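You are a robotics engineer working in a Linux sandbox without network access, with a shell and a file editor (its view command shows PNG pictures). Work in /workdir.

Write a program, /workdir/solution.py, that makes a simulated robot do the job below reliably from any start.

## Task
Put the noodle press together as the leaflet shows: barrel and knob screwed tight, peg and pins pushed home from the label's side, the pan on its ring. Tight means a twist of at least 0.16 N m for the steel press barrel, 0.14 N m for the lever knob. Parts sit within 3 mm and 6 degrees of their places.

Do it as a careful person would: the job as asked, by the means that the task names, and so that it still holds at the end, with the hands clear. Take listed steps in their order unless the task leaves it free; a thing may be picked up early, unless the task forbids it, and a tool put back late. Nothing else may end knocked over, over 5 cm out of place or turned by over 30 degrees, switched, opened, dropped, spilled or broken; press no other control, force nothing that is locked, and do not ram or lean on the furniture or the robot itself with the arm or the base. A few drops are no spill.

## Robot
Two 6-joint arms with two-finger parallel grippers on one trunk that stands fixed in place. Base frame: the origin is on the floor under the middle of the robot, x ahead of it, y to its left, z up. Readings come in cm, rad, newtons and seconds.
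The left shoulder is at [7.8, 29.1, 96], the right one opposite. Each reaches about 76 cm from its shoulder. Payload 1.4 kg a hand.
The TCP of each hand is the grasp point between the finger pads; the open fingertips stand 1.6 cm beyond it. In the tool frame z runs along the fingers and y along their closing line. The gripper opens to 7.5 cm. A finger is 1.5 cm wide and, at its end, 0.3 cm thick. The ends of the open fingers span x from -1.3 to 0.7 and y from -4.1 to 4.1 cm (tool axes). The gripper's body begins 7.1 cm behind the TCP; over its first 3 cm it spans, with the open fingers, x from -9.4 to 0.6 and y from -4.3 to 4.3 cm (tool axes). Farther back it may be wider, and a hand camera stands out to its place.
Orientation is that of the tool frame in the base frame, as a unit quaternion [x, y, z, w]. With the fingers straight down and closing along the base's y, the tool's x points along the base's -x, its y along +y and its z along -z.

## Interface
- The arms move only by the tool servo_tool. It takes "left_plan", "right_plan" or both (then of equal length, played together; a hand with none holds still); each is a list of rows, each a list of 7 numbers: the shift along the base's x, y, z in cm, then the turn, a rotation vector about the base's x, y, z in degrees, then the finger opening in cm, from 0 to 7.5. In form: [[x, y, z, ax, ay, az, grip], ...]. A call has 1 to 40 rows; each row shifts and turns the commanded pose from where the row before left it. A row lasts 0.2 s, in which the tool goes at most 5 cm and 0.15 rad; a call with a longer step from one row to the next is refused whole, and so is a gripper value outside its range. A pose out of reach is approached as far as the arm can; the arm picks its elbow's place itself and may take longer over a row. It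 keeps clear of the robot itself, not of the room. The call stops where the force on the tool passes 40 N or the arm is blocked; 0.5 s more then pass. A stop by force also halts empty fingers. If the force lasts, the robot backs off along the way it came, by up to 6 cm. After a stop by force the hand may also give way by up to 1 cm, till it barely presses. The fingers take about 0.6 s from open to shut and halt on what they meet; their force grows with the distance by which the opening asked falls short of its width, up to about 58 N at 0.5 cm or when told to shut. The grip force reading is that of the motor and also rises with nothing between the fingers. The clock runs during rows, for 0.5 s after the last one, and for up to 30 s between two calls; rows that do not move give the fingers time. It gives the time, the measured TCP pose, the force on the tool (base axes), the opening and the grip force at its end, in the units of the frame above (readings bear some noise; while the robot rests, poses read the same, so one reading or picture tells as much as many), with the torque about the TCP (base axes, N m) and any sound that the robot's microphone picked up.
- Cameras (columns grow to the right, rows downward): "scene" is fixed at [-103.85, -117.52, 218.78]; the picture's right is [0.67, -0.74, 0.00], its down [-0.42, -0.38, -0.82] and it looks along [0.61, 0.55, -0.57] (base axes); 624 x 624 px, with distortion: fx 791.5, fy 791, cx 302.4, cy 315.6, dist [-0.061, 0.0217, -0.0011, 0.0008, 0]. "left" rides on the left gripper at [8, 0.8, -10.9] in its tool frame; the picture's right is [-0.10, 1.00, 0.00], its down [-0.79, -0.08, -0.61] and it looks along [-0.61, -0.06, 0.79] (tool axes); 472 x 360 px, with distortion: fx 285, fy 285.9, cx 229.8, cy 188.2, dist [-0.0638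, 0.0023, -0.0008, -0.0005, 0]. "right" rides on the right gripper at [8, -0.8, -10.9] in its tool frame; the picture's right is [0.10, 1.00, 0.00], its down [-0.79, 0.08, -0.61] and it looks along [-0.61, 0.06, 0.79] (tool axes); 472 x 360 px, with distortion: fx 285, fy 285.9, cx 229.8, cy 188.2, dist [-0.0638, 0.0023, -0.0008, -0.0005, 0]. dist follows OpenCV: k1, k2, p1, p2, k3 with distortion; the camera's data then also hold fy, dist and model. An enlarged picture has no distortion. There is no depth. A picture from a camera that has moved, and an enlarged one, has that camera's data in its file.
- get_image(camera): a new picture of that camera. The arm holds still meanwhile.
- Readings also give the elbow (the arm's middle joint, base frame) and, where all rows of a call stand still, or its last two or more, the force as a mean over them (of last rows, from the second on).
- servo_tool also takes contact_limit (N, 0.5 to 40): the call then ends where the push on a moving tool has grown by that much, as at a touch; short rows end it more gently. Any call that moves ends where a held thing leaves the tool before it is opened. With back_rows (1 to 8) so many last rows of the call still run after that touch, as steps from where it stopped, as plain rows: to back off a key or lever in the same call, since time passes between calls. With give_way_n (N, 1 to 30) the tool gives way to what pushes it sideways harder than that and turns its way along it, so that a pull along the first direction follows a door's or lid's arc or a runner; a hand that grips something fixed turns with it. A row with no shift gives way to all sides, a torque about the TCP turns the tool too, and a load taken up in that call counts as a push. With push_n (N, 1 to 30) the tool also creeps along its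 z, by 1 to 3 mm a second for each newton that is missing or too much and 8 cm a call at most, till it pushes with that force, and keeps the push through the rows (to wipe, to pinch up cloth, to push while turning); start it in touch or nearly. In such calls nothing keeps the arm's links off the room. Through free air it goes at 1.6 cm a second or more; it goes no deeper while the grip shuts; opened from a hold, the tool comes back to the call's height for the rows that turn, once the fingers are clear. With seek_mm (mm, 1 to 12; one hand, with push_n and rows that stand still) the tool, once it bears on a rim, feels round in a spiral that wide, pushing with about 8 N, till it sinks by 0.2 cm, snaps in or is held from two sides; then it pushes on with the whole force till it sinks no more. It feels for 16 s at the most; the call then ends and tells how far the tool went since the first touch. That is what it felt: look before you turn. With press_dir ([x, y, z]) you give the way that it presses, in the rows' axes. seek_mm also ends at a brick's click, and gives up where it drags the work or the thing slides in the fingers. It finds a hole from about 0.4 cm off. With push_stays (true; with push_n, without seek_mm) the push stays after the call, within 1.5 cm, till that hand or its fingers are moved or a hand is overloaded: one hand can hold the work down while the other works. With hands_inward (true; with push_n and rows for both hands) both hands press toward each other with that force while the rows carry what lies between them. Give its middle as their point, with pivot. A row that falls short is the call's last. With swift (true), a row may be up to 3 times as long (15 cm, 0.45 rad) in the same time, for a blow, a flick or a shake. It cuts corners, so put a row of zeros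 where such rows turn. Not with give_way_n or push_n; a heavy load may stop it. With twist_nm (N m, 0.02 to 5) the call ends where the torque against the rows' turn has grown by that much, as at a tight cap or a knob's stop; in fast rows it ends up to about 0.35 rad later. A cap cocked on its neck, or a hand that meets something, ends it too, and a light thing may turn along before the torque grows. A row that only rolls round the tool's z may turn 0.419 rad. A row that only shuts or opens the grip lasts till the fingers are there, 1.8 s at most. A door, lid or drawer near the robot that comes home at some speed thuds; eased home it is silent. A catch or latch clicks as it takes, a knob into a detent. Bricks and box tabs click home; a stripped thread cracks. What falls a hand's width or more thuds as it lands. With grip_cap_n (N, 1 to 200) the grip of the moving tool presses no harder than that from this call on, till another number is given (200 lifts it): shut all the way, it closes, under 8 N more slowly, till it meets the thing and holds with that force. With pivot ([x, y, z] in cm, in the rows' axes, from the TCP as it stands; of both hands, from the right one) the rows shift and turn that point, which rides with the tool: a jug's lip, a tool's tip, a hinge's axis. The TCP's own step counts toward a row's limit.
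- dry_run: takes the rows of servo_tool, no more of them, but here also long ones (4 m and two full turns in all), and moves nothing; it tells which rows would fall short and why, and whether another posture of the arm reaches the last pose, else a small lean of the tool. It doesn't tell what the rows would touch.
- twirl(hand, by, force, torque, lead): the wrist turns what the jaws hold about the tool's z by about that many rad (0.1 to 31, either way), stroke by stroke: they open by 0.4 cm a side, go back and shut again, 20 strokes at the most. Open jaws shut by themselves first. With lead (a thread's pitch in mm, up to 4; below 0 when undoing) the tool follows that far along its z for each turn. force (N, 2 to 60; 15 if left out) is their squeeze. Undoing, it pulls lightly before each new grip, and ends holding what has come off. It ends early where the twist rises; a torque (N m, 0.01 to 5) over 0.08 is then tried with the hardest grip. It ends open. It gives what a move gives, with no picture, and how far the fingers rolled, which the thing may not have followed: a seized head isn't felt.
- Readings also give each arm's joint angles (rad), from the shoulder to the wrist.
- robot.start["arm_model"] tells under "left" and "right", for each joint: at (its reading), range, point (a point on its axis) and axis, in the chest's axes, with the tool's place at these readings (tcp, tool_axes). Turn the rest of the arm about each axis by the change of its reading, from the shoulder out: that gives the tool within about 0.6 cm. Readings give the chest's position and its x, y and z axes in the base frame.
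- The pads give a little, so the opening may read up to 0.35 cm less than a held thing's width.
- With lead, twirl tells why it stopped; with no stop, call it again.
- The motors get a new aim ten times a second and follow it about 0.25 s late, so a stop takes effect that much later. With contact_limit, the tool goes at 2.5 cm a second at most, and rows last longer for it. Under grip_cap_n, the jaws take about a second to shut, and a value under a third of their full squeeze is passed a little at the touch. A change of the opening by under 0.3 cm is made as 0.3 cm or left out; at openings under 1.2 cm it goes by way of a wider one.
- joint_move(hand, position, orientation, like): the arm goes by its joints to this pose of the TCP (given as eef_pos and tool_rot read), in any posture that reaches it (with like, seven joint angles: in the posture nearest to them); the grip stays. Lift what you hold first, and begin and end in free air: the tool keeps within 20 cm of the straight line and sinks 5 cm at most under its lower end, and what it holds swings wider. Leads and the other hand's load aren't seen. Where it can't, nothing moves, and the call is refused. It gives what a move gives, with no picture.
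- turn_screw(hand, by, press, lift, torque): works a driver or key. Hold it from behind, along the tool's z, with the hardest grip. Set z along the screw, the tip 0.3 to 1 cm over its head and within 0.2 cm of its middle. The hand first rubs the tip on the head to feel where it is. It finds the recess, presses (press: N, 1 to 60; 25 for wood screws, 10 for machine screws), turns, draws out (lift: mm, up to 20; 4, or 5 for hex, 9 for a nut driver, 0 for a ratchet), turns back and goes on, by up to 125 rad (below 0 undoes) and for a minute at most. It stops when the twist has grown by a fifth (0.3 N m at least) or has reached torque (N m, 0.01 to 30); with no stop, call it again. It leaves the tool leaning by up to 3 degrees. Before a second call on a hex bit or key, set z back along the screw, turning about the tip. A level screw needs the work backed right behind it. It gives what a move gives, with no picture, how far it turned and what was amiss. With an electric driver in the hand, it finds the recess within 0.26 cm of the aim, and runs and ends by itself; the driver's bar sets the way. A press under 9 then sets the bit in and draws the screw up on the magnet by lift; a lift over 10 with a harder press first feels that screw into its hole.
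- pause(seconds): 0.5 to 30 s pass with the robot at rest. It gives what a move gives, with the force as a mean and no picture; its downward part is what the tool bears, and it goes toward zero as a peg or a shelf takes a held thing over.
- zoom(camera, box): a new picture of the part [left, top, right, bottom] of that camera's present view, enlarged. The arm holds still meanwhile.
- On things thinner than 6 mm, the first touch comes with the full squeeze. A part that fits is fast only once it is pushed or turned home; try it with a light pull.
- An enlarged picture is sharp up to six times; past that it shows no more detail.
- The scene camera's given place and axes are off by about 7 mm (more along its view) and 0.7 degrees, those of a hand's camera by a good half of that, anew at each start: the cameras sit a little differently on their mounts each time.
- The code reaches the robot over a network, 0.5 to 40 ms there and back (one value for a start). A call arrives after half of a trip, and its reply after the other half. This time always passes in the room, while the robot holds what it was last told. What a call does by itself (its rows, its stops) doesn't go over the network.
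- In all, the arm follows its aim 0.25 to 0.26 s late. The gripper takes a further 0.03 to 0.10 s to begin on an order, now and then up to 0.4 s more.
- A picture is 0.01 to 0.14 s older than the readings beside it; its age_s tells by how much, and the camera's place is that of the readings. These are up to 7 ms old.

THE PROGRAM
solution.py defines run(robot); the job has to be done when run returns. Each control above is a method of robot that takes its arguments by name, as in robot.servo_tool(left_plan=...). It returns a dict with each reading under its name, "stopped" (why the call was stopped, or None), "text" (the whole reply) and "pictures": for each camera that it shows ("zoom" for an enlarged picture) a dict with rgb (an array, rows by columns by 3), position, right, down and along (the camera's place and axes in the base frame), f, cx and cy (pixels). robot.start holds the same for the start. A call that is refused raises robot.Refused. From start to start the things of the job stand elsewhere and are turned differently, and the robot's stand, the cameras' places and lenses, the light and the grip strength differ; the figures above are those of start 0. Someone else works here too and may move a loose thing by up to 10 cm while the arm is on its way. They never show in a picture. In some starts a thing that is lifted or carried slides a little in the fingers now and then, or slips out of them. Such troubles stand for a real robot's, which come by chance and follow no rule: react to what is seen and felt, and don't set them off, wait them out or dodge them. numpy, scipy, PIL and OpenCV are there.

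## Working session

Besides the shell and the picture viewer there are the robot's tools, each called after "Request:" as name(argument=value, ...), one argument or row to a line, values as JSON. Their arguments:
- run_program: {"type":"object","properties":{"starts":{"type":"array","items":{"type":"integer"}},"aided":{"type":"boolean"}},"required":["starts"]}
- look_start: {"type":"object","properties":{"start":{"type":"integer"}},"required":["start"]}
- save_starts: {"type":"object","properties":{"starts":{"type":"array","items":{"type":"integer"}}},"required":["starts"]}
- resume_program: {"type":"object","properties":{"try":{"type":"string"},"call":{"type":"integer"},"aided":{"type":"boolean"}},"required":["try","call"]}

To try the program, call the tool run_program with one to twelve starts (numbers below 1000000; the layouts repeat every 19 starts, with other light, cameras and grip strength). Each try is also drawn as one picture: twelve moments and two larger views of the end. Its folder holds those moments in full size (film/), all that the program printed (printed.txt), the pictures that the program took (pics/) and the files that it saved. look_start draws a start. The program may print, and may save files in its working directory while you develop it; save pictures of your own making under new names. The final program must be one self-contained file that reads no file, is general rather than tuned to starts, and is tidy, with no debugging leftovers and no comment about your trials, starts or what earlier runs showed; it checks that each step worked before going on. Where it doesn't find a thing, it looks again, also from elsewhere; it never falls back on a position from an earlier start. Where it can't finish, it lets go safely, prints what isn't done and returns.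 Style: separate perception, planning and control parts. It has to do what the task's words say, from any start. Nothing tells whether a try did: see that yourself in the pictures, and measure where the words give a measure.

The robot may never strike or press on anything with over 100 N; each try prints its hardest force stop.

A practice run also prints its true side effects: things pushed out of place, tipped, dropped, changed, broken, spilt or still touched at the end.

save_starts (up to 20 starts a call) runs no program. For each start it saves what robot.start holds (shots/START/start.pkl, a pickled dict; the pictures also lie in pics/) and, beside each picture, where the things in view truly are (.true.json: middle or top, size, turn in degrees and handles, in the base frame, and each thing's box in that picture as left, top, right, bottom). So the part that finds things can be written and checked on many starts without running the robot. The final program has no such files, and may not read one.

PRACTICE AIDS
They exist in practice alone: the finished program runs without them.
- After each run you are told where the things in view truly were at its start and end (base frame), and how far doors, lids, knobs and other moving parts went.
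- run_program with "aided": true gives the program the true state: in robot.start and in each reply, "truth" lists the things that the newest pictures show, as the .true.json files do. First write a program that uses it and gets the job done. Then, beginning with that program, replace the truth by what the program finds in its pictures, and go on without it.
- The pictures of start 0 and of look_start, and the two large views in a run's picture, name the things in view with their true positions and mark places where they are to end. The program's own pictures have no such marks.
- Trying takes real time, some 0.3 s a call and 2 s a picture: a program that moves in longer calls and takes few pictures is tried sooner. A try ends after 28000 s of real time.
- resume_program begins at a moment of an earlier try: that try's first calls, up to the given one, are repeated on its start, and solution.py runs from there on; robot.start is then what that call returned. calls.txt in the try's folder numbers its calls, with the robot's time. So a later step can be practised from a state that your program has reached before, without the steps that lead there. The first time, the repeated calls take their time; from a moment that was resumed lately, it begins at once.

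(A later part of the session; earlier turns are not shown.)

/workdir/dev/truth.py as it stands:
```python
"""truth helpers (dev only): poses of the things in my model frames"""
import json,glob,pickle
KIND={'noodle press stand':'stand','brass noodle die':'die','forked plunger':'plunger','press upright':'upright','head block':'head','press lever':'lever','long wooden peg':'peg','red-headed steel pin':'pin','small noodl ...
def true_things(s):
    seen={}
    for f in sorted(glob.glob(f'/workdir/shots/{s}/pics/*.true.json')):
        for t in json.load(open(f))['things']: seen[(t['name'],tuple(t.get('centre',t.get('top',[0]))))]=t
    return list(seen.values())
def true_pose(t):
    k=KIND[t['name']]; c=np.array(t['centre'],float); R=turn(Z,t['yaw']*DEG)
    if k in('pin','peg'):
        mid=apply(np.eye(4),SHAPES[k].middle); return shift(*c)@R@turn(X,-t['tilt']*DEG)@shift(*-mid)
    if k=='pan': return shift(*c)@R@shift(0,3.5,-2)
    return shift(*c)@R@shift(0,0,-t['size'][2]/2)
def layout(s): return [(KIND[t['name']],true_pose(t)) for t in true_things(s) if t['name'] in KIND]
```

```bash
cd /workdir && sed -n 400,690p src/e_plan.py
```

```text
    def grasps(self, kind, pose, bold=False):
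        down = np.round(-pose[2, :3] * 4) / 4
        key = (kind, bold, *down)
        if key not in self.known_grasps:
            self.known_grasps[key] = Grasps(kind, -Z if down[2] < -0.9 else -pose[2, :3], bold)
        return self.known_grasps[key]

    def costs(self, arm, ways, widths, but=(), snug=False, leeway=0.0):
        """Costs of ways for open fingers; snug fingers are open by just enough to let go."""
        costs = np.full(len(ways), np.inf)
        for width in set(widths):
            space = self.space(arm, width + 0.7 if snug else opening(width), but)
            costs[widths == width] = way_costs(space, ways[widths == width], leeway=leeway)
        return costs

    def pick_costs(self, arm, body, grasps, leeway=0.0):
        costs = grasps.costs + self.unrest * self.random.random(len(grasps.costs))
        return costs + self.costs(arm, bench_ways(body.pose() @ grasps.poses), grasps.widths, [body], leeway=leeway)

    def seat_costs(self, arm, step, body, poses, widths, stand, leeway=0.0):
        """Costs of taking a part into the press, for each grasp and each of the part's like turns."""
        held = (SYMMETRY[step.kind][None] @ poses[:, None]).reshape(-1, 4, 4)
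        ways = (stand @ step.route)[None] @ held[:, None]
        ways = np.concatenate([ways, backed(ways[:, -1:], 3.5)], 1)
        costs = self.costs(arm, ways, np.repeat(widths, len(SYMMETRY[step.kind])), [body], True, leeway)
        if step.kind in SCREWED:
            costs += np.nan_to_num(2 - SIDE[arm.hand] * arm.calibration.inverse(ways[:, 1])[:, 5])
        return costs.reshape(len(poses), -1)

    def roll_range(self, arm, tool, width, but):
        """How far the tool can roll back and on about its own z."""
        angles, space = np.arange(-45, 46) * 0.1, self.space(arm, width, but)
        q = space.joints(np.array([tool @ turn(Z, a) for a in angles]))
        good = space.room(q) > 0.1
        good[good] = space.gaps(q[good]) > FINE
        good[1:] &= np.abs(np.diff(np.nan_to_num(q), axis=0)).max(1) < 0.5
        return -0.1 * np.cumprod(good[44::-1]).sum(), 0.1 * np.cumprod(good[46:]).sum()

    def backing(self, arm, step, other):
        """A tool pose with the fingertips on the far face, either side of a pin, and their point of touch."""
        stand, options = self.room.stand.pose(), []
        face, width, spins = BACKINGS[step.name]
        far = shift(step.seat[0, 3], face, step.seat[2, 3])
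        for spin, tilt in itertools.product(np.array(spins) * DEG, np.arange(-50, 51, 10) * DEG):
            touch = np.array([0.8 * np.clip(-6 * tilt, -1, 1), 0, 1.6])
            options.append((stand @ far @ turn(Y, spin) @ turn(X, np.pi / 2) @ turn(Y, tilt) @ shift(*-touch), touch))
        tools, inward = np.array([tool for tool, _ in options]), stand[:3, :3] @ step.inward
        space = self.space(arm, width, other=other)
        costs = way_costs(space, np.stack([moved(tools, d * inward) for d in (4.0, 0.7, 2.0)], 1))
        pusher = apply(self.partner(arm).calibration.forward(other[-1]), HAND_BALLS[:, :3])
        for i in np.flatnonzero(np.isfinite(costs)):
            levers = jacobian(arm.hand, space.joints(tools[i]), options[i][1])[:3].T @ inward
            costs[i] += 0.1 * norm(levers[3:]) + 10 / (norm(apply(tools[i], HAND_BALLS[:, :3])[:, None] - pusher).min() - 3)
        if not np.isfinite(costs.min()):
            raise Stuck("no room to back the press")
        return options[costs.argmin()]

    def direct(self, body, step):
        """The best way to take a part from where it lies straight into the press, or None."""
        best, grasps = None, self.grasps(body.kind, body.pose())
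        for arm in self.arms.values():
            costs = self.pick_costs(arm, body, grasps) + step.liking(grasps.poses, grasps.widths)
            few = np.argsort(costs)[:min(np.isfinite(costs).sum(), 1200 // len(SYMMETRY[step.kind]))]
            if len(few):
                costs = costs[few] + self.seat_costs(arm, step, body, grasps.poses[few], grasps.widths[few],
                                                     self.room.stand.pose()).min(1)
                i = few[costs.argmin()]
                if costs.min() < (best.cost if best else np.inf):
                    best = Transfer(body, arm, grasps.poses[i], grasps.widths[i], costs.min())
        return best

    def mending(self, body, step):
        """The best grasp of a part that is in the press."""
        grasps, options = self.grasps(body.kind, np.eye(4)), []
        costs = grasps.costs + step.liking(grasps.poses, grasps.widths) + self.unrest * self.random.random(len(grasps.costs))
        few = np.flatnonzero(np.isfinite(costs))
        for arm in self.arms.values():
            found = costs[few, None] + self.seat_costs(arm, step, body, grasps.poses[few], grasps.widths[few], self.room.stand.pose())
            i, k = np.unravel_index(found.argmin(), found.shape)
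            options.append(Transfer(body, arm, SYMMETRY[body.kind][k] @ grasps.poses[few[i]], grasps.widths[few[i]], found.min()))
        best = min(options, key=lambda t: t.cost)
        if np.isinf(best.cost):
            raise Stuck("no way to take the %s again" % step.name)
        return best

    def blockers(self, body):
        """The loose parts that lie in the way of the best grasp of a part."""
        grasps = self.grasps(body.kind, body.pose(), bold=True)
        near = [b for b in self.room.loose() if b is not body and norm(b.middle() - body.middle()) < 18 + b.shape.radius]
        ways, options = bench_ways(body.pose() @ grasps.poses), []
        for arm in self.arms.values():
            costs = grasps.costs + self.costs(arm, ways, grasps.widths, [body] + near)
            few = np.argsort(costs)[:min(np.isfinite(costs).sum(), 60)]
            hits = {b: np.isinf(self.costs(arm, ways[few], grasps.widths[few], [body] + [o for o in near if o is not b]))
                    for b in near}
            for k, i in enumerate(few):
                blocking = [b for b in near if hits[b][k]]
                options.append((costs[i] + 3 * len(blocking), blocking))
        return min(options, key=lambda o: o[0], default=(0, []))[1]

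    def spots(self, body, keep_out, shunned):
        """Free poses for a part on the bench, and a cost for each."""
        places = np.c_[self.random.choice(self.room.bench, 3500), self.random.uniform(-np.pi, np.pi, 3500)]
        poses = bench_poses(places) @ rest_poses(body.kind)[0] @ shift(*-body.shape.middle[:2], 0)
        skin = body.shape.skin[np.unique(np.round(body.shape.skin[:, :2] / 1.5), axis=0, return_index=True)[1]]
        points = skin @ np.swapaxes(poses[:, :3, :3], 1, 2) + poses[:, None, :3, 3]
        taken = [apply(b.pose(), b.shape.skin)[:, :2] for b in self.room.bodies if b is not body]
        gaps = cKDTree(np.vstack(taken + [self.room.off_bench])).query(points[..., :2], distance_upper_bound=8)[0].min(1)
        good = np.flatnonzero(gaps > 2.8)
        room = footprint_gaps(keep_out, points[good].reshape(-1, 3)).min(0).reshape(len(good), -1).min(1, initial=9)
        for other in shunned:
            room[norm(points[good, :, :2] - other.middle()[:2]).min(1, initial=99) < 12] = 0
        good, room = good[room > 3.0], room[room > 3.0]
        return poses[good], 3 / np.minimum(gaps[good], 8) + 3 / room

    def relay(self, body, step, keep_out, shunned=(), leeway=0.0):
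        """The best way to put a part down elsewhere, so that it can go into the press from there."""
        spots, spot_costs = self.spots(body, keep_out, shunned)
        if not len(spots):
            return None

        def prospects(arm, poses, widths, costs, leeway):
            costs = np.where(bench_gaps(spots[0] @ poses, 2.0) + leeway > FINE, costs, np.inf)
            few = np.argsort(costs)[:min(np.isfinite(costs).sum(), 40)]
            space = self.space(arm, 0)
            room = space.room(space.joints(bench_ways(spots[:, None] @ poses[few])[..., (0, 2, 3), :, :]))
            room = (room + (0.06, 0, 0.06)).min(-1)
            rough = np.where(room > ROOM, costs[few] + 0.15 / np.clip(room, ROOM, 0.4), np.inf)
            return arm, poses[few], widths[few], costs[few], leeway, rough

        def checked(planner, arms, spot):
            options = [(np.inf, None, None, None)]
            for arm, poses, widths, costs, leeway, rough in arms:
                top = np.argsort(rough[spot])[:min(np.isfinite(rough[spot]).sum(), 8)]
                found = planner.costs(arm, bench_ways(spots[spot] @ poses[top]), widths[top], [body], leeway=leeway)
                options += [(cost, arm, poses[i], widths[i]) for cost, i in zip(costs[top] + found, top)]
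            return min(options, key=lambda o: o[0])

        arms = self.arms.values()
        if isinstance(body.carrier, Arm):
            puts = [prospects(body.carrier, inv(body.local())[None], np.array([body.carrier.held_width]), np.zeros(1), 0.6)]
        else:
            now = self.grasps(body.kind, body.pose(), leeway > 0)
            puts = [prospects(a, now.poses, now.widths, self.pick_costs(a, body, now, leeway), leeway) for a in arms]
        later, future = self.grasps(body.kind, np.eye(4)), self.future(step, self.room.loose())
        takes = [prospects(a, later.poses, later.widths, self.work_costs(a, step), 0.0) for a in arms]
        put, take = (np.min([p[-1].min(1, initial=np.inf) for p in side], 0) for side in (puts, takes))
        idle = 30 + norm(spots[:, :2, 3] - (38, 10)) / 4
        rough, best = spot_costs + put + np.minimum(take, idle), None
        for spot in np.argsort(rough)[:min(np.isfinite(rough).sum(), 60)]:
            if best and best.cost < rough[spot] + 0.4:
                break
            cost, arm, grasp, width = checked(self, puts, spot)
            cost += spot_costs[spot] + min(checked(future, takes, spot)[0], idle[spot])
            if cost < (best.cost if best else np.inf):
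                best = Transfer(body, arm, grasp, width, cost, spots[spot])
        return best

    def slide(self, body):
        """An arm, its tool's poses and its point of touch to draw a low part nearer by pressing on its top."""
        pose = body.pose()
        column = apply(pose, PRESS_POINTS.get(body.kind, body.shape.middle)) + np.outer(np.arange(-3, 6, 0.05), Z)
        top = column[body.shape.distance(apply(inv(pose), column)) < 0][-1]
        if top[2] > BENCH + 4.3 or body.kind in SCREWED + DRIVEN:
            return None
        skin = apply(pose, body.shape.skin)[:, :2]
        others = [apply(b.pose(), b.shape.skin)[:, :2] for b in self.room.bodies if b is not body]
        taken, options = cKDTree(np.vstack(others)), []
        for arm in self.arms.values():
            bearing, space = np.arctan2(*(top - arm_base(arm.hand))[1::-1]), self.space(arm, 0, [body])
            tools = np.array([turn(Z, bearing + yaw * DEG) @ turn(Y, (180 - tilt) * DEG) @ turn(Z, roll * DEG)
                              for yaw in (-15, 0, 15) for tilt in range(10, 71, 5) for roll in range(-90, 91, 45)])
            touches = np.clip(-3 * tools[:, 2, :3], -1, 1) * (0.75, 0.3, 0) + 1.6 * Z
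            tools[:, :3, 3] = top - (tools[:, :3, :3] @ touches[..., None])[..., 0]
            for aside, length in itertools.product(range(-60, 61, 20), (4, 7, 10, 13)):
                pull = -length * turn(Z, bearing + aside * DEG)[:3, 0]
                gap = taken.query(skin + np.linspace(0.2, 1, 8)[:, None, None] * pull[:2])[0].min()
                ways = np.stack([moved(tools, d) for d in (3 * Z, 0 * Z, pull / 2, pull, pull + 3 * Z)], 1)
                costs = way_costs(space, ways) + 2 * tools[:, 2, 2] + 3 / (min(gap, 3) + 0.2) - 0.3 * length * np.cos(aside * DEG)
                options.append((costs.min(), arm, ways[costs.argmin()], touches[costs.argmin()]))
        best = min(options, key=lambda o: o[0])
        return best[1:] if np.isfinite(best[0]) else None

    def work_pose(self):
        """Where the stand will be for the steps to come."""
        return self.room.stand.pose() if self.stand_is_placed() else on_bench(*WORK_POSE)

    def stand_is_placed(self):
        off, slack = place_of(self.room.stand.pose()) - WORK_POSE, 2 if self.room.seated else 1
        return UPRIGHTS[0] in self.room.seated or norm(off[:2]) < 2 * slack and abs(wrap(off[2])) < 6 * DEG * slack

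    def future(self, step, parts=()):
        """A planner for the time of a step: the press as it will then stand, the fixtures and some loose parts."""
        room, stand = Room(), self.work_pose()
        earlier = [(s.kind, stand @ s.seat) for s in STEPS[:STEPS.index(step)]]
        room.obstacles = self.room.obstacles + [(SHAPES[kind], pose, 0.0) for kind, pose in [("stand", stand)] + earlier]
        room.bodies, room.missing = [b for b in self.room.bodies if b.kind in FIXTURES or b in parts], []
        return Planner(room, self.arms)

    def work_costs(self, arm, step):
        """What each grasp will cost at the press."""
        grasps = self.grasps(step.kind, np.eye(4))
        costs = grasps.costs + step.liking(grasps.poses, grasps.widths)
        few = np.flatnonzero(np.isfinite(costs))
        costs[few] += self.future(step).seat_costs(arm, step, None, grasps.poses[few], grasps.widths[few],
                                                   self.work_pose()).min(1)
        return costs

    def shadowed(self):
        """The parts that can be taken now but will be out of reach behind the press."""
        found = []
        for body in self.room.loose():
            future = self.future([s for s in STEPS if s.kind == body.kind][-1])
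            grasps = self.grasps(body.kind, body.pose())
            now, later = (sum(np.isfinite(p.pick_costs(arm, body, grasps)).sum() for arm in self.arms.values())
                          for p in (self, future))
            found += [body] * bool(now and later < min(now, 2))
        return found

    def strokes(self, places, first_only=False):
        """Split a route of the stand into stretches, each within reach of one grasp."""
        grasps = self.grasps("stand", np.eye(4))
        balls = hand_balls(6.0)
        usable = [i for i, grasp in enumerate(grasps.poses) if grasp[2, 2] < -0.6 and all(
            (b.shape.distance(apply(inv(b.local()) @ grasp, balls[:, :3])) > balls[:, 3] + 1).all()
            for b in self.room.seated.values())]
        tools = bench_poses(places)[:, None] @ grasps.poses[usable]
        options = []
        for arm in self.arms.values():
            space = self.space(arm, 0)
            q = space.joints(tools)
            fits = space.room(q) > 0.13
            ends = fits & (space.room(space.joints(backed(tools, 5.5))) > ROOM)
            options += [(arm, i, fits[:, k], ends[:, k]) for k, i in enumerate(usable) if ends[:, k].any()]
        strokes, at = [], 0
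        while at < len(places) - 1:
            reach = []
            for arm, i, fits, ends in options:
                run = np.flatnonzero(np.cumprod(fits[at:]) * ends[at:] * ends[at])
                run = run[run <= 7] if grasps.widths[i] > 3 else run
                if len(run) and run[-1] > 0:
                    reach.append((run[-1] - 6 * grasps.costs[i], at + run[-1], arm, i))
            for _, end, arm, i in sorted(reach, key=lambda r: -r[0]):
                way = bench_poses(places[at:end + 1]) @ grasps.poses[i]
                way = np.concatenate([backed(way[:1], 5.5), way, backed(way[-1:], 5.5)])
                press = [self.room.stand, *self.room.seated.values()]
                space = self.space(arm, opening(grasps.widths[i]), press + self.room.loose() * (not first_only))
                if space.gaps(space.joints(way)).min() > 0.8:
                    strokes.append((Transfer(self.room.stand, arm, grasps.poses[i], grasps.widths[i], 0), places[at:end + 1]))
                    break
            else:
                return None
            at = len(places) if first_only else end
        return strokes

    def stand_route(self):
        """The cheapest route of the stand to its working pose, and the parts that lie in its way."""
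        start = place_of(self.room.stand.pose())
        fixed = np.vstack([np.zeros((0, 2))] + [apply(b.pose(), b.shape.skin)[:, :2]
                                                for b in self.room.bodies if b.kind in FIXTURES])
        edge = cKDTree(self.room.off_bench)
        fixed = fixed[norm(fixed - (46, 22)) < 38]
        fixed = fixed[np.unique(np.round(fixed / 1.5), axis=0, return_index=True)[1]]
        parts = {b: apply(b.pose(), b.shape.skin[::3]) for b in self.room.loose()}
        berth = min(2.0, footprint_gaps(start[None], fixed).min(initial=9) - 0.3)
        swing = wrap(WORK_POSE[2] - start[2])
        routes = []
        for _ in range(400):
            end = np.r_[WORK_POSE[:2], start[2] + (swing if self.random.random() < 0.8 else swing - np.sign(swing) * 2 * np.pi)]
            shares = np.sort(self.random.uniform(-0.3, 1.3, (2, 3)).clip(0, 1), 0)
            aside = np.r_[self.random.normal(size=2) * self.random.uniform(0, 7), 0]
            corners = np.vstack([start, start + shares * (end - start) + aside, end])
            lengths = norm(np.diff(corners, axis=0) * (1, 1, 15))
            places = np.vstack([start] + [np.linspace(a, b, 2 + int(n / 1.5))[1:]
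                                          for a, b, n in zip(corners, corners[1:], lengths)])
            if footprint_gaps(places, fixed).min(initial=9) > berth and edge.query(places[:, :2])[0].min() > 10:
                gaps = {b: footprint_gaps(places, points).min(1) for b, points in parts.items()}
                blocking = [b for b, g in gaps.items() if g.min() < min(2.5 + (b.kind == "upright"), g[0] - 0.2)]
                routes.append((len(blocking) + lengths.sum() / 25, places, blocking))
        best = None
        for cost, places, blocking in sorted(routes, key=lambda r: r[0])[:40]:
            if best is None or cost + 0.7 < best[0]:
                strokes = self.strokes(places)
                if strokes and (best is None or cost + 0.7 * len(strokes) < best[0]):
                    best = cost + 0.7 * len(strokes), places, blocking
        if best is None:
            raise Stuck("no route for the stand")
        return best[1:]
```

```bash
cd /workdir && cat dev/hooks.py dev/exp1.py dev/off.py; grep -l seek_mm dev/* src/* 2>/dev/null
```

```text
# ---- dev hooks
import pickle, time, json, traceback, os
np.set_printoptions(precision=2, suppress=True, linewidth=200)
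exec(open('/workdir/dev/truth.py').read())
DEV=dict(n=0,calls=0,t0=time.time(),truth={})
def say(*w):
    with open(DEV.get('log','log.txt'),'a') as f: print('[%d]'%DEV['calls'],*[(round(x,2) if isinstance(x,float) else x) for x in w],file=f)
def draw(pic,bodies,im=None,col=(0,255,255),k=1,others=None):
    im=cv2.resize(pic.rgb,None,fx=k,fy=k,interpolation=cv2.INTER_CUBIC) if im is None else im
    for b in bodies:
        v=pic.view_of(b); P,n=outline(pic,b.shape,v,[o for o in (others or bodies) if o is not b],300)
        for u in pic.project(apply(v,P)): cv2.circle(im,tuple(np.round(((u+.5)*k-.5)*16).astype(int)),8,col,-1,cv2.LINE_AA,4)
    return im
_fit=fit
def fit(pictures,targets,bodies,*a,**k):
    r=_fit(pictures,targets,bodies,*a,**k)
    if not pictures or __import__('sys')._getframe(1).f_code.co_name=='find': return r
    ims=[draw(p,targets,others=bodies) for p in pictures[:3]]; H=max(i.shape[0] for i in ims)
    cv2.imwrite('fit_%04d_%s.jpg'%(DEV['calls'],targets[-1].kind),np.hstack([np.pad(i,((0,H-i.shape[0]),(0,0),(0,0))) for i in ims])[...,::-1],[1,92])
    return r
class Spy:
    def __init__(s,robot): s._r=robot; s.start=robot.start; s.Refused=robot.Refused
    def __getattr__(s,name):
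        f=getattr(s._r,name)
        def g(**k):
            DEV['calls']+=1; r=f(**k); DEV['last']=r
            snd=[l for l in r['text'].split('\n') if any(w in l.lower() for w in('sound','heard','microph','reach'))]
            if snd or r.get('stopped'): say('!!',snd,r.get('stopped'))
            return r
        return g
def truth_room(job,things,noise=1.0):
    rng=np.random.default_rng(0); room=job.room; room.bodies.clear(); room.missing=[]
    for t in things:
        if t['name'] not in KIND: continue
        b=Body(KIND[t['name']],np.eye(4),np.ones(6)); stand_on_bench(b,moved(true_pose(t),noise*np.r_[rng.normal(size=2)*.2,0]),on_top(.3,2)); room.bodies.append(b)
        if b.kind=='stand': room.stand=b
    g=np.array([(x,y) for x in np.arange(10,90,1.5) for y in np.arange(-60,90,1.5)]); ins=(g[:,0]>21)&(g[:,0]<73)&(g[:,1]>-42)&(g[:,1]<72)
    room.bench,room.off_bench=g[ins],g[~ins]
class _P(pickle.Pickler):
    def persistent_id(s,o):
        if isinstance(o,Spy): return 'robot'
        if isinstance(o,type) and o.__name__ in globals() and globals()[o.__name__] is o and o.__module__==Job.__module__: return 'class:'+o.__name__
        for k,v in SHAPES.items():
            if o is v: return 'shape:'+k
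    def reducer_override(s,o):
        if type(o).__module__==Job.__module__ and not isinstance(o,type): return object.__new__,(type(o),),o.__dict__
        return NotImplemented
def checkpoint(job,name):
    job.planner.known_grasps={}
    with open('ck_%s.pkl'%name.replace(' ','_'),'wb') as f: _P(f).dump((DEV['calls'],job))
    say('CHECKPOINT',name,'real %.0f s'%(time.time()-DEV['t0']))
def restore(robot,path):
    class U(pickle.Unpickler):
        def persistent_load(s,p): return robot if p=='robot' else globals()[p[6:]] if p[0]=='c' else SHAPES[p[6:]]
    DEV['calls'],job=U(open(path,'rb')).load(); return job
def snap(job,name,cams=('left','right')):
    ims=[job.rig.picture(c) for c in cams]
    cv2.imwrite('snap_%04d_%s.jpg'%(DEV['calls'],name.replace(' ','_')),np.hstack([p.rgb for p in ims])[...,::-1],[1,92])
def in_stand(job,v): return job.room.stand.pose()[:3,:3].T@v
def log_push(job,arm,goal,inward,depths,tip=np.zeros(3)):
    for d in depths:
        job.rig.glide(arm,moved(goal,d*inward),pace=0.4,free=False)
        e=pose_error(goal,arm.tool(),tip); say('aim %+.1f'%d,'at',in_stand(job,e[:3]),'deg',in_stand(job,e[3:])/DEG,'F',in_stand(job,arm.force),'w',arm.width)

_play=Rig.play
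def _logged(s,aims,*a,**k):
    pre={m:(m.aim.copy(),m.read.copy(),m.bias.copy(),m.friction.copy()) for m in aims}
    try: return _play(s,aims,*a,**k)
    finally:
        with open('moves.pkl','ab') as f:
            for m,(a0,r0,b,fr) in pre.items(): pickle.dump(dict(call=DEV['calls'],hand=m.hand,who=[x.name for x in traceback.extract_stack()[-5:-1]],aim0=a0,read0=r0,aims=np.array(aims[m]),read=m.read.copy(),bias=b,friction=fr,pressing=m.pressing.copy(),held=m.held and m.held.kind,force=m.force,torque=m.torque,width=m.width),f)
Rig.play=_logged

def auto_restore(robot):
    """the newest checkpoint whose arms stand as robot.start has them"""
    for f in sorted(glob.glob('/workdir/runs/*/ck_*.pkl'),reverse=True):
        if f.split('/')[3]<'017': break
        try: job=restore(robot,f)
        except Exception: continue
        if all(norm(job.arms[h].tool_read[:3,3]-robot.start[h+'_eef_pos'])<0.06 for h in HANDS): say('resumed',f); DEV['last']=robot.start; return job
    raise RuntimeError('no checkpoint')

def truth_log(job,kinds,cam='scene'):
    job.rig.robot.get_image(camera=cam); T=DEV['last'].get('truth') or []
    T=T['things'] if isinstance(T,dict) else T
    st=[t for t in T if KIND.get(t['name'])=='stand']
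    if not st: return say('truth: no stand',[t['name'] for t in T])
    S=true_pose(st[0]); out=[]
    for t in T:
        if KIND.get(t['name']) in kinds:
            P=inv(S)@true_pose(t)
            if norm(P[:2,3])<25: out+=[KIND[t['name']],P[:3,3],'yaw %.0f tilt %s'%(yaw_of(P)/DEG,t.get('tilt'))]
    say('TRUTH stand',st[0]['centre'],st[0]['yaw'],st[0].get('tilt'),*out)
def run(robot):
    robot=Spy(robot); job=None
    try:
        if robot.start['time']>0: job=auto_restore(robot); upgrade(job)
        else:
            job=Job(robot); job.persist(job.take_stock)
            say([(b.kind,place_of(b.pose()).round(2)) for b in job.room.bodies],job.room.missing)
            checkpoint(job,'cal')
        if not job.room.seated: job.persist(job.place_stand); checkpoint(job,'stand')
        for step in STEPS[len(job.done):]: job.persist(job.install,step); checkpoint(job,step.name)
    except Exception as e: say(traceback.format_exc()); print(repr(e))
    try:
        if len(job.done)==12: last_look(job)
        job.stand_back()
    except Exception as e: say(traceback.format_exc()); print(repr(e))
    print('END',DEV['calls'],len(job.done))
def last_look(job):
    arm=job.arms['left']; job.park(job.arms['right']); arm.grip=0.0
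    job.go(arm,job.planner.view(arm,apply(job.room.stand.pose(),[(2,-4,12),(4,-5,4),(15,0,22)]),(42,55),[job.room.stand.pose()[:3,0],Z],lowest=15)); snap(job,'end',['left'])
def upgrade(job):
    if not hasattr(job,'done'): job.done=[s for s in STEPS if s.name in job.room.seated]
    job.planner.unrest=0.0
"""offline: exec the sources + hooks; ck(path) restores a checkpoint"""
import glob as _g
for _f in sorted(_g.glob('/workdir/src/*.py')): exec(compile(open(_f).read(),_f,'exec'))
exec(open('/workdir/dev/hooks.py').read()); DEV['log']='/dev/stdout'; Rig.play=_play; fit=_fit
def ck(run,name): return restore(None,'/workdir/runs/%s/ck_%s.pkl'%(run,name))
def plan_map(job,extra=(),k=7):
    """top view: x up, y left"""
    im=np.full((90*k,150*k,3),255,np.uint8); P=lambda p:np.round(np.c_[(90-p[:,1])*k,(100-p[:,0])*k]).astype(np.int32)
    for p in P(job.room.off_bench): cv2.circle(im,tuple(p),1,(150,150,150),-1)
    for b in job.room.bodies:
        for h in b.shape.hulls: cv2.polylines(im,[cv2.convexHull(P(apply(b.pose(),h)))],True,(0,0,200) if b.kind in FIXTURES else (0,0,0))
    for pl in extra: cv2.polylines(im,[P(apply(on_bench(*pl),at_height(oblong(-15,15,-7.5,7.5),0)))],True,(0,160,0))
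    return im
def moves(run):
    out=[]
    with open('/workdir/runs/%s/moves.pkl'%run,'rb') as f:
        while True:
            try: out.append(pickle.load(f))
            except EOFError: return out
```

```bash
cd /workdir && cat dev/exp4.py; cut -c1-260 runs/029_start3/log.txt | tail -30
```

```text
def run(robot):
    try: run2(robot)
    except Exception: say(traceback.format_exc())
def run2(robot):
    robot=Spy(robot); job=Job(robot); rig=job.rig; L,R=job.arms.values()
    np.set_printoptions(precision=2,suppress=True,linewidth=220)
    def probe(arm,name):
        out=[]; a=arm.aim.copy()
        for s in (1,-1):
            rig.play({arm:np.vstack([np.linspace(arm.aim,a-s*0.07,3),np.linspace(a-s*0.07,a,4)])},rest=1); out.append(arm.read.copy())
        say(name,arm.hand,'offset',pose_error(forward(arm.hand,a),forward(arm.hand,np.mean(out,0))),'mrad',1e3*(np.mean(out,0)-a),'band',500*(out[1]-out[0]))
    for A in (L,R): rig.play({A:np.linspace(A.aim,[-0.3,0.1,1.5,0.7,1.4,0.3],15)})
    probe(L,'start'); probe(R,'start'); say(list(DEV['last'].keys())[19:])
    T=forward('left',L.aim+0.05)
    r=robot.joint_move(hand='left',position=[float(v) for v in T[:3,3]],orientation=[float(v) for v in Rotation.from_matrix(T[:3,:3]).as_quat()]); say(r['text']); rig.note(r)
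    say('err',pose_error(T,L.tool_read),'right trail',1e3*(R.aim-R.read)); L.aim=L.aim+0.05
    probe(L,'jm'); probe(R,'jm')
    r=robot.pause(seconds=1.0); say(r['text']); rig.note(r); probe(L,'pause'); probe(R,'pause')
    p=rig.picture('left',(150,100,310,220)); say(p.rgb.shape,DEV['last']['text']); probe(L,'zoom')
    p=rig.picture('scene',(250,250,350,350)); say(p.rgb.shape)
    try: rig.play({L:np.linspace(L.aim,L.aim+0.05,5)},contact_limit=0.5)
    except Halted as e: say(DEV['last']['text']); R.aim=R.read.copy()
    probe(L,'cl'); probe(R,'cl')
    # decaying dither
    for k in range(6):
        a=L.aim+np.random.default_rng(k).normal(size=6)*0.02
        rows=[a+s*amp*DEAD_BAND for amp,s in zip(np.linspace(1.8,0.4,18),[1,-1]*9) for _ in range(2)]+[a]
        rig.play({L:np.array(rows)},rest=1); say('dither2',1e3*(L.read-a))
    for k in range(6):
        a=L.aim+np.random.default_rng(k).normal(size=6)*0.02
        rows=[a+s*amp*DEAD_BAND for amp,s in zip(np.linspace(3,0.6,36),[1,-1]*18)]+[a]
        rig.play({L:np.array(rows)},rest=1); say('dither1',1e3*(L.read-a))
left_grip_width: 7.49
left_finger_force: 0.1
left_joint angles: [-0.243, 0.176, 0.0, 1.553, 0.773, 1.464, 0.363]
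left_elbow: [12.39, 31.62, 122.0]
right_eef_pos: [49.02, -38.77, 107.17]
right_tool_rot: [0.243, 0.888, 0.077, 0.382]
right_contact_force: [0.5, 0.4, -1.1]
right_torque: [0.06, 0.0, 0.0]
right_grip_width: 7.49
right_finger_force: 0.0
right_joint angles: [-0.291, 0.119, 0.0, 1.51, 0.724, 1.412, 0.309]
right_elbow: [10.91, -31.5, 122.2]
left joints allow a turn about the tool's z of: [2.443, -1.745]
chest position: [-0.02, 0.01, 96.01]
chest axes: [[1.0, 0.0, 0.0], [0.0, 1.0, 0.0], [0.0, 0.0, 1.0]]
stopped in row 2 (left hand): the force on the tool changed by as much as was asked; the commanded pose now lies on the row's line, as far along as the tool got
[23] cl left offset [-0.07  0.16 -0.18  0.    0.    0.  ] mrad [-3.59 -1.02  7.7  -5.44  0.4  -2.17] band [ 5.46 16.36 16.51 14.25 13.94 14.01]
[25] cl right offset [ 0.02 -0.29 -0.08 -0.    0.   -0.  ] mrad [-5.97  5.92 -5.6   3.37 -0.51 -4.51] band [ 4.76 15.16 12.7  19.17 10.07 10.09]
[27] dither2 [-2.46  9.74 -2.45  1.47 -2.18 -0.8 ]
[29] dither2 [-4.12 -3.37 11.24 -0.09 -0.13 -2.44]
[31] dither2 [-1.72  2.26 -4.85  4.34  0.19 -2.75]
[33] dither2 [-5.92 -3.35  7.28 -5.31 -4.09 -6.72]
[35] dither2 [ 0.36 -6.43  0.09  4.1   0.56 -1.93]
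[37] dither2 [ 0.17  2.98  5.27 -0.1   3.26 -1.81]
[39] dither1 [-1.26 -3.97  6.37  0.89  0.73 -1.27]
[41] dither1 [-5.7  -6.27 14.3  -5.93  0.68 -2.89]
[43] dither1 [-4.1  -0.2   8.74 -5.03  1.52 -1.97]
[45] dither1 [ 1.95 -5.37 20.04 -6.81  2.74 -0.67]
[47] dither1 [-1.41 -2.57 12.72 -8.32  2.61  0.05]
[49] dither1 [-1.56 -1.39  5.81 -4.52  1.4  -1.7 ]
```

```bash
cd /workdir && ls runs/029_start3/pics/; for f in runs/029_start3/pics/*.json; do echo $f; cat $f | tr -d ' \n' | cut -c1-420; echo; done; grep -n "def fit_held" -A32 src/c2_finder.py; grep -n "HELD_SPREAD =" src/*
```

```text
000_left.json
000_left.png
000_right.json
000_right.png
000_scene.json
000_scene.png
022_zoom.json
022_zoom.png
026_zoom.json
026_zoom.png
runs/029_start3/pics/000_left.json
{"position":[20.37,18.57,113.37],"right":[0.1082,0.9941,0.0026],"down":[0.782,-0.0868,0.6171],"along":[0.6137,-0.0648,-0.7868],"f":285.0,"cx":229.8,"cy":188.2,"fy":285.9,"dist":[-0.0638,0.0023,-0.0008,-0.0005,0],"model":"radial","age_s":0.036}

runs/029_start3/pics/000_right.json
{"position":[21.05,-42.21,111.08],"right":[-0.087,0.9962,0.0007],"down":[0.8003,0.0695,0.5955],"along":[0.5932,0.0525,-0.8034],"f":285.0,"cx":229.8,"cy":188.2,"fy":285.9,"dist":[-0.0638,0.0023,-0.0008,-0.0005,0],"model":"radial","age_s":0.019}

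runs/029_start3/pics/000_scene.json
{"position":[-6.37,86.01,155.08],"right":[-0.8335,-0.5525,0.0],"down":[-0.3808,0.5744,-0.7246],"along":[0.4004,-0.6039,-0.6892],"f":567.6,"cx":302.4,"cy":315.6,"fy":567.2,"dist":[-0.061,0.0217,-0.0011,0.0008,0],"model":"radial","age_s":0.027}

runs/029_start3/pics/022_zoom.json
{"position":[35.82,33.1,106.77],"right":[-0.3704,0.8981,-0.2371],"down":[0.19,0.3231,0.9271],"along":[0.9093,0.2984,-0.2902],"f":831.9,"cx":235.1,"cy":261.6,"age_s":0.025}

runs/029_start3/pics/026_zoom.json
{"position":[-6.37,86.01,155.08],"right":[-0.8335,-0.5525,0.0],"down":[-0.3808,0.5744,-0.7246],"along":[0.4004,-0.6039,-0.6892],"f":3535.8,"cx":327.1,"cy":409.3,"age_s":0.015}

178:def fit_held(pictures, body, bodies):
179-    """Fit a part in the fingers, which may have slid down or drooped; gives the fit's quality."""
180-    body.loosen(HELD_SPREAD)
181-    tool, held = body.carrier.tool(), body.pivot @ body.rest
182-    down = -tool[2, :3] * (1, 0, 1)
183-    droop = np.sign(np.cross(apply(held, body.shape.middle), down)[1])
184-    tries = []
185-    for slide, angle in [(0, 0)] + [(d, 0) for d in (0.8, 1.6, 2.4, 3.2)] + list(itertools.product((0, 0.8), (10, 20, 32))):
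186-        body.put(np.eye(4), HELD_SPREAD, turn(Y, droop * angle * DEG) @ moved(held, slide * down), body.carrier)
187-        quality, count = fit(pictures, [body], bodies)[body]
188-        tries.append((quality * count / (count + 15) + 0.04 * (not tries), quality, body.local()))
189-    _, quality, best = max(tries, key=lambda t: t[0])
190-    body.put(np.eye(4), HELD_SPREAD, best, body.carrier)
191-    return quality
192-
193-
194-def rough_stands(pictures):
195-    """Poses of the stand by its colour alone, which needs no calibration, and each one end for end."""
196-    return [pose @ end for _, pose in Finder(pictures, []).candidates("stand", np.eye(4), 2) for end in turns(Z, 2)]
197-
198-
199-def adjust(pictures, bodies, inflate=2.0):
200-    """Fit bodies, arms and cameras to the pictures; gives the matches, picture by picture."""
201-    adjustment = Adjustment([b.error for b in bodies] + [u for p in pictures for u in p.unknowns])
202-    matches = []
203-    for picture in pictures:
204-        match = adjustment.match(picture, bodies[0], bodies, 1.5 if matches else 1.0)
205-        if match.quality > 0.45:
206-            matches.append(match)
207-            adjustment.solve(matches, rounds=1)
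208-    for widen in (3.0, 2.0):
209-        matches = [adjustment.match(p, b, bodies, widen) for p in pictures for b in bodies]
210-        adjustment.solve([m for m in matches if m.quality > 0.45])
src/c2_finder.py:175:HELD_SPREAD = spread6((0.3, 0.06, 0.35), (0.8, 3.5, 0.8))
```

```bash
cd /workdir && sed -n 232,294p src/a_geometry.py; grep -n "^def \|^class " src/a_geometry.py src/b_kinematics.py src/c2_finder.py src/d_room.py | cut -d: -f3- | tr '\n' ';' | cut -c1-2500
```

```text
    for side in (1, -1):
        s.box(-1.3, 1.3, side * 0.95, side * 1.75, 6.9, 10.1).ring((0, side * 1.75, 8.8), 0.43, axis=1)
    return s


def lever_shape():
    thick = [(10.5, 0), (-13.42, 0), (-14.05, 0.63), (-14.05, 1.97), (-13.42, 2.6), (2.75, 2.6), (10.5, 1.6)]
    s = Shape().prism(thick[1:] + [(14.05, 1.6), (14.05, 0)], -0.9, 0.9, axis=1, solid=False)
    s.prism(thick, -0.9, 0.9, axis=1, edges=False).box(10.5, 14.05, -0.9, 0.9, 0, 1.6, edges=False)
    s.lathe([(0.3, 1.6), (0.3, 2.55)], [1], at=(12.45, 0, 0))
    arc = np.linspace(-np.pi / 2, np.pi / 2, 6)
    for y in (-0.9, 0.9):
        s.ring((-12.75, y, 1.3), 0.43, axis=1)
        s.loop([(0.77 + k * (0.3 + 0.43 * np.cos(a)), y, 1.3 + k * 0.43 * np.sin(a)) for k in (1, -1) for a in arc])
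    return s


def head_shape():
    s = Shape().box(-2.1, 2.1, -3.8, 3.8, 0, 1.8)
    for side, z in itertools.product((1, -1), (0, 1.8)):
        s.loop(at_height(oblong(-1.35, 1.35, side * 0.85, side * 2.76), z))
    return s


def pin_shape(length, head):
    """Origin at the underside of the head."""
    tip = length - head
    s = Shape().lathe([(0.8, -head), (0.8, 0)], [0, 1], axis=1)
    return s.lathe([(0.4, 0), (0.4, tip - 0.55), (0.13, tip)], [2], axis=1)


def knob_shape():
    s = Shape().lathe([(0.9, 0), (0.9, 1.3)], [0])
    return s.lathe([(1.2, 1.4), (1.6, 1.77), (1.6, 3.0), (1.2, 3.35), (0.3, 3.5)], [1, 2])


def gripper_shape(width):
    """What the hand's own camera sees of the gripper, in the tool frame."""
    s = Shape().box(-9.4, 0.8, -5, 5, -8.5, -5.5, edges=False)
    levels = [(-0.9, 0.0, 0.35, 1.65), (-3.6, 0.0, 1.3, -1.0), (-9.4, 0.1, 3.2, -4.5), (-9.4, 0.1, 3.2, -6.6)]
    for side, part in itertools.product((1, -1), (levels[:2], levels[1:])):
        s.solid([(x, side * (width / 2 + y), z) for back, *ys, z in part for x in (back, 0.8) for y in ys])
    return s


SHAPES = {
    "stand": stand_shape(),
    "die": Shape().prism(hexagon(4.8), 0.1, 1.65).lathe([(2.06, 1.7), (2.06, 2.5)], [0, 1]).ring((0, 0, 2.5), 1.77),
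    "barrel": (Shape().lathe([(2.52, 0), (2.52, 0.8)], [0, 1]).lathe([(2.29, 0.9), (2.29, 5)], [1])
               .ring((0, 0, 5), 1.77)),
    "plunger": plunger_shape(),
    "upright": upright_shape(),
    "peg": pin_shape(10.2, 1.8),
    "lever": lever_shape(),
    "pin": pin_shape(7.4, 1.8),
    "head": head_shape(),
    "knob": knob_shape(),
    "pan": Shape().lathe([(4.3, 0), (4.9, 1.2), (5.2, 4)], [0, 2]).box(-0.7, 0.7, -12.3, -5.2, 2.6, 4),
    "rest": Shape().box(-7, 7, -2.2, 2.2, 0, 2),
    "block": Shape().box(-4, 4, -6, 6, 0, 2.6),
    "leaflet": (Shape().prism([(-9.65, 0), (9.65, 0), (3.75, 26.5)], -21, 21, axis=0, edges=False)
                .loop([(-21, -9.65, 0), (21, -9.65, 0), (21, 3.75, 26.5), (-21, 3.75, 26.5)])),
}
def frame(rotation=None, origin=None):;def shift(x, y, z):;def turn(axis, angle):;def turns(axis, count):;def twist(v):;def untwist(pose):;def inv(pose):;def apply(pose, points):;def moved(poses, vectors):;def on_bench(x, y, yaw):;def yaw_of(pose):;def wrap(angle, period=2 * np.pi):;def blend(a, b, t):;def norm(v):;def unit(v):;class Shape:;def oblong(x0, x1, y0, y1):;def hexagon(across, x=0.0):;def at_height(outline, z):;def stand_shape():;def upright_shape():;def plunger_shape():;def lever_shape():;def head_shape():;def pin_shape(length, head):;def knob_shape():;def gripper_shape(width):;def arm_base(hand):;def linkage(hand, q):;def forward(hand, q):;def inverse(hand, tool):;def jacobian(hand, q, point=np.zeros(3)):;def pose_error(tool, target, point=np.zeros(3)):;def joint_room(q):;def joint_sag(hand, q):;def hand_balls(width):;def arm_balls(hand, q, riding):;def rest_poses(kind):;def on_top(shift_spread, turn_spread, lean=0.1):;def stand_on_bench(body, pose, spread):;def colour_agreement(picture, body, others):;class Finder:;def fit_held(pictures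, body, bodies):;def rough_stands(pictures):;def adjust(pictures, bodies, inflate=2.0):;def calibrate(pictures, guesses):;class Room:;
```

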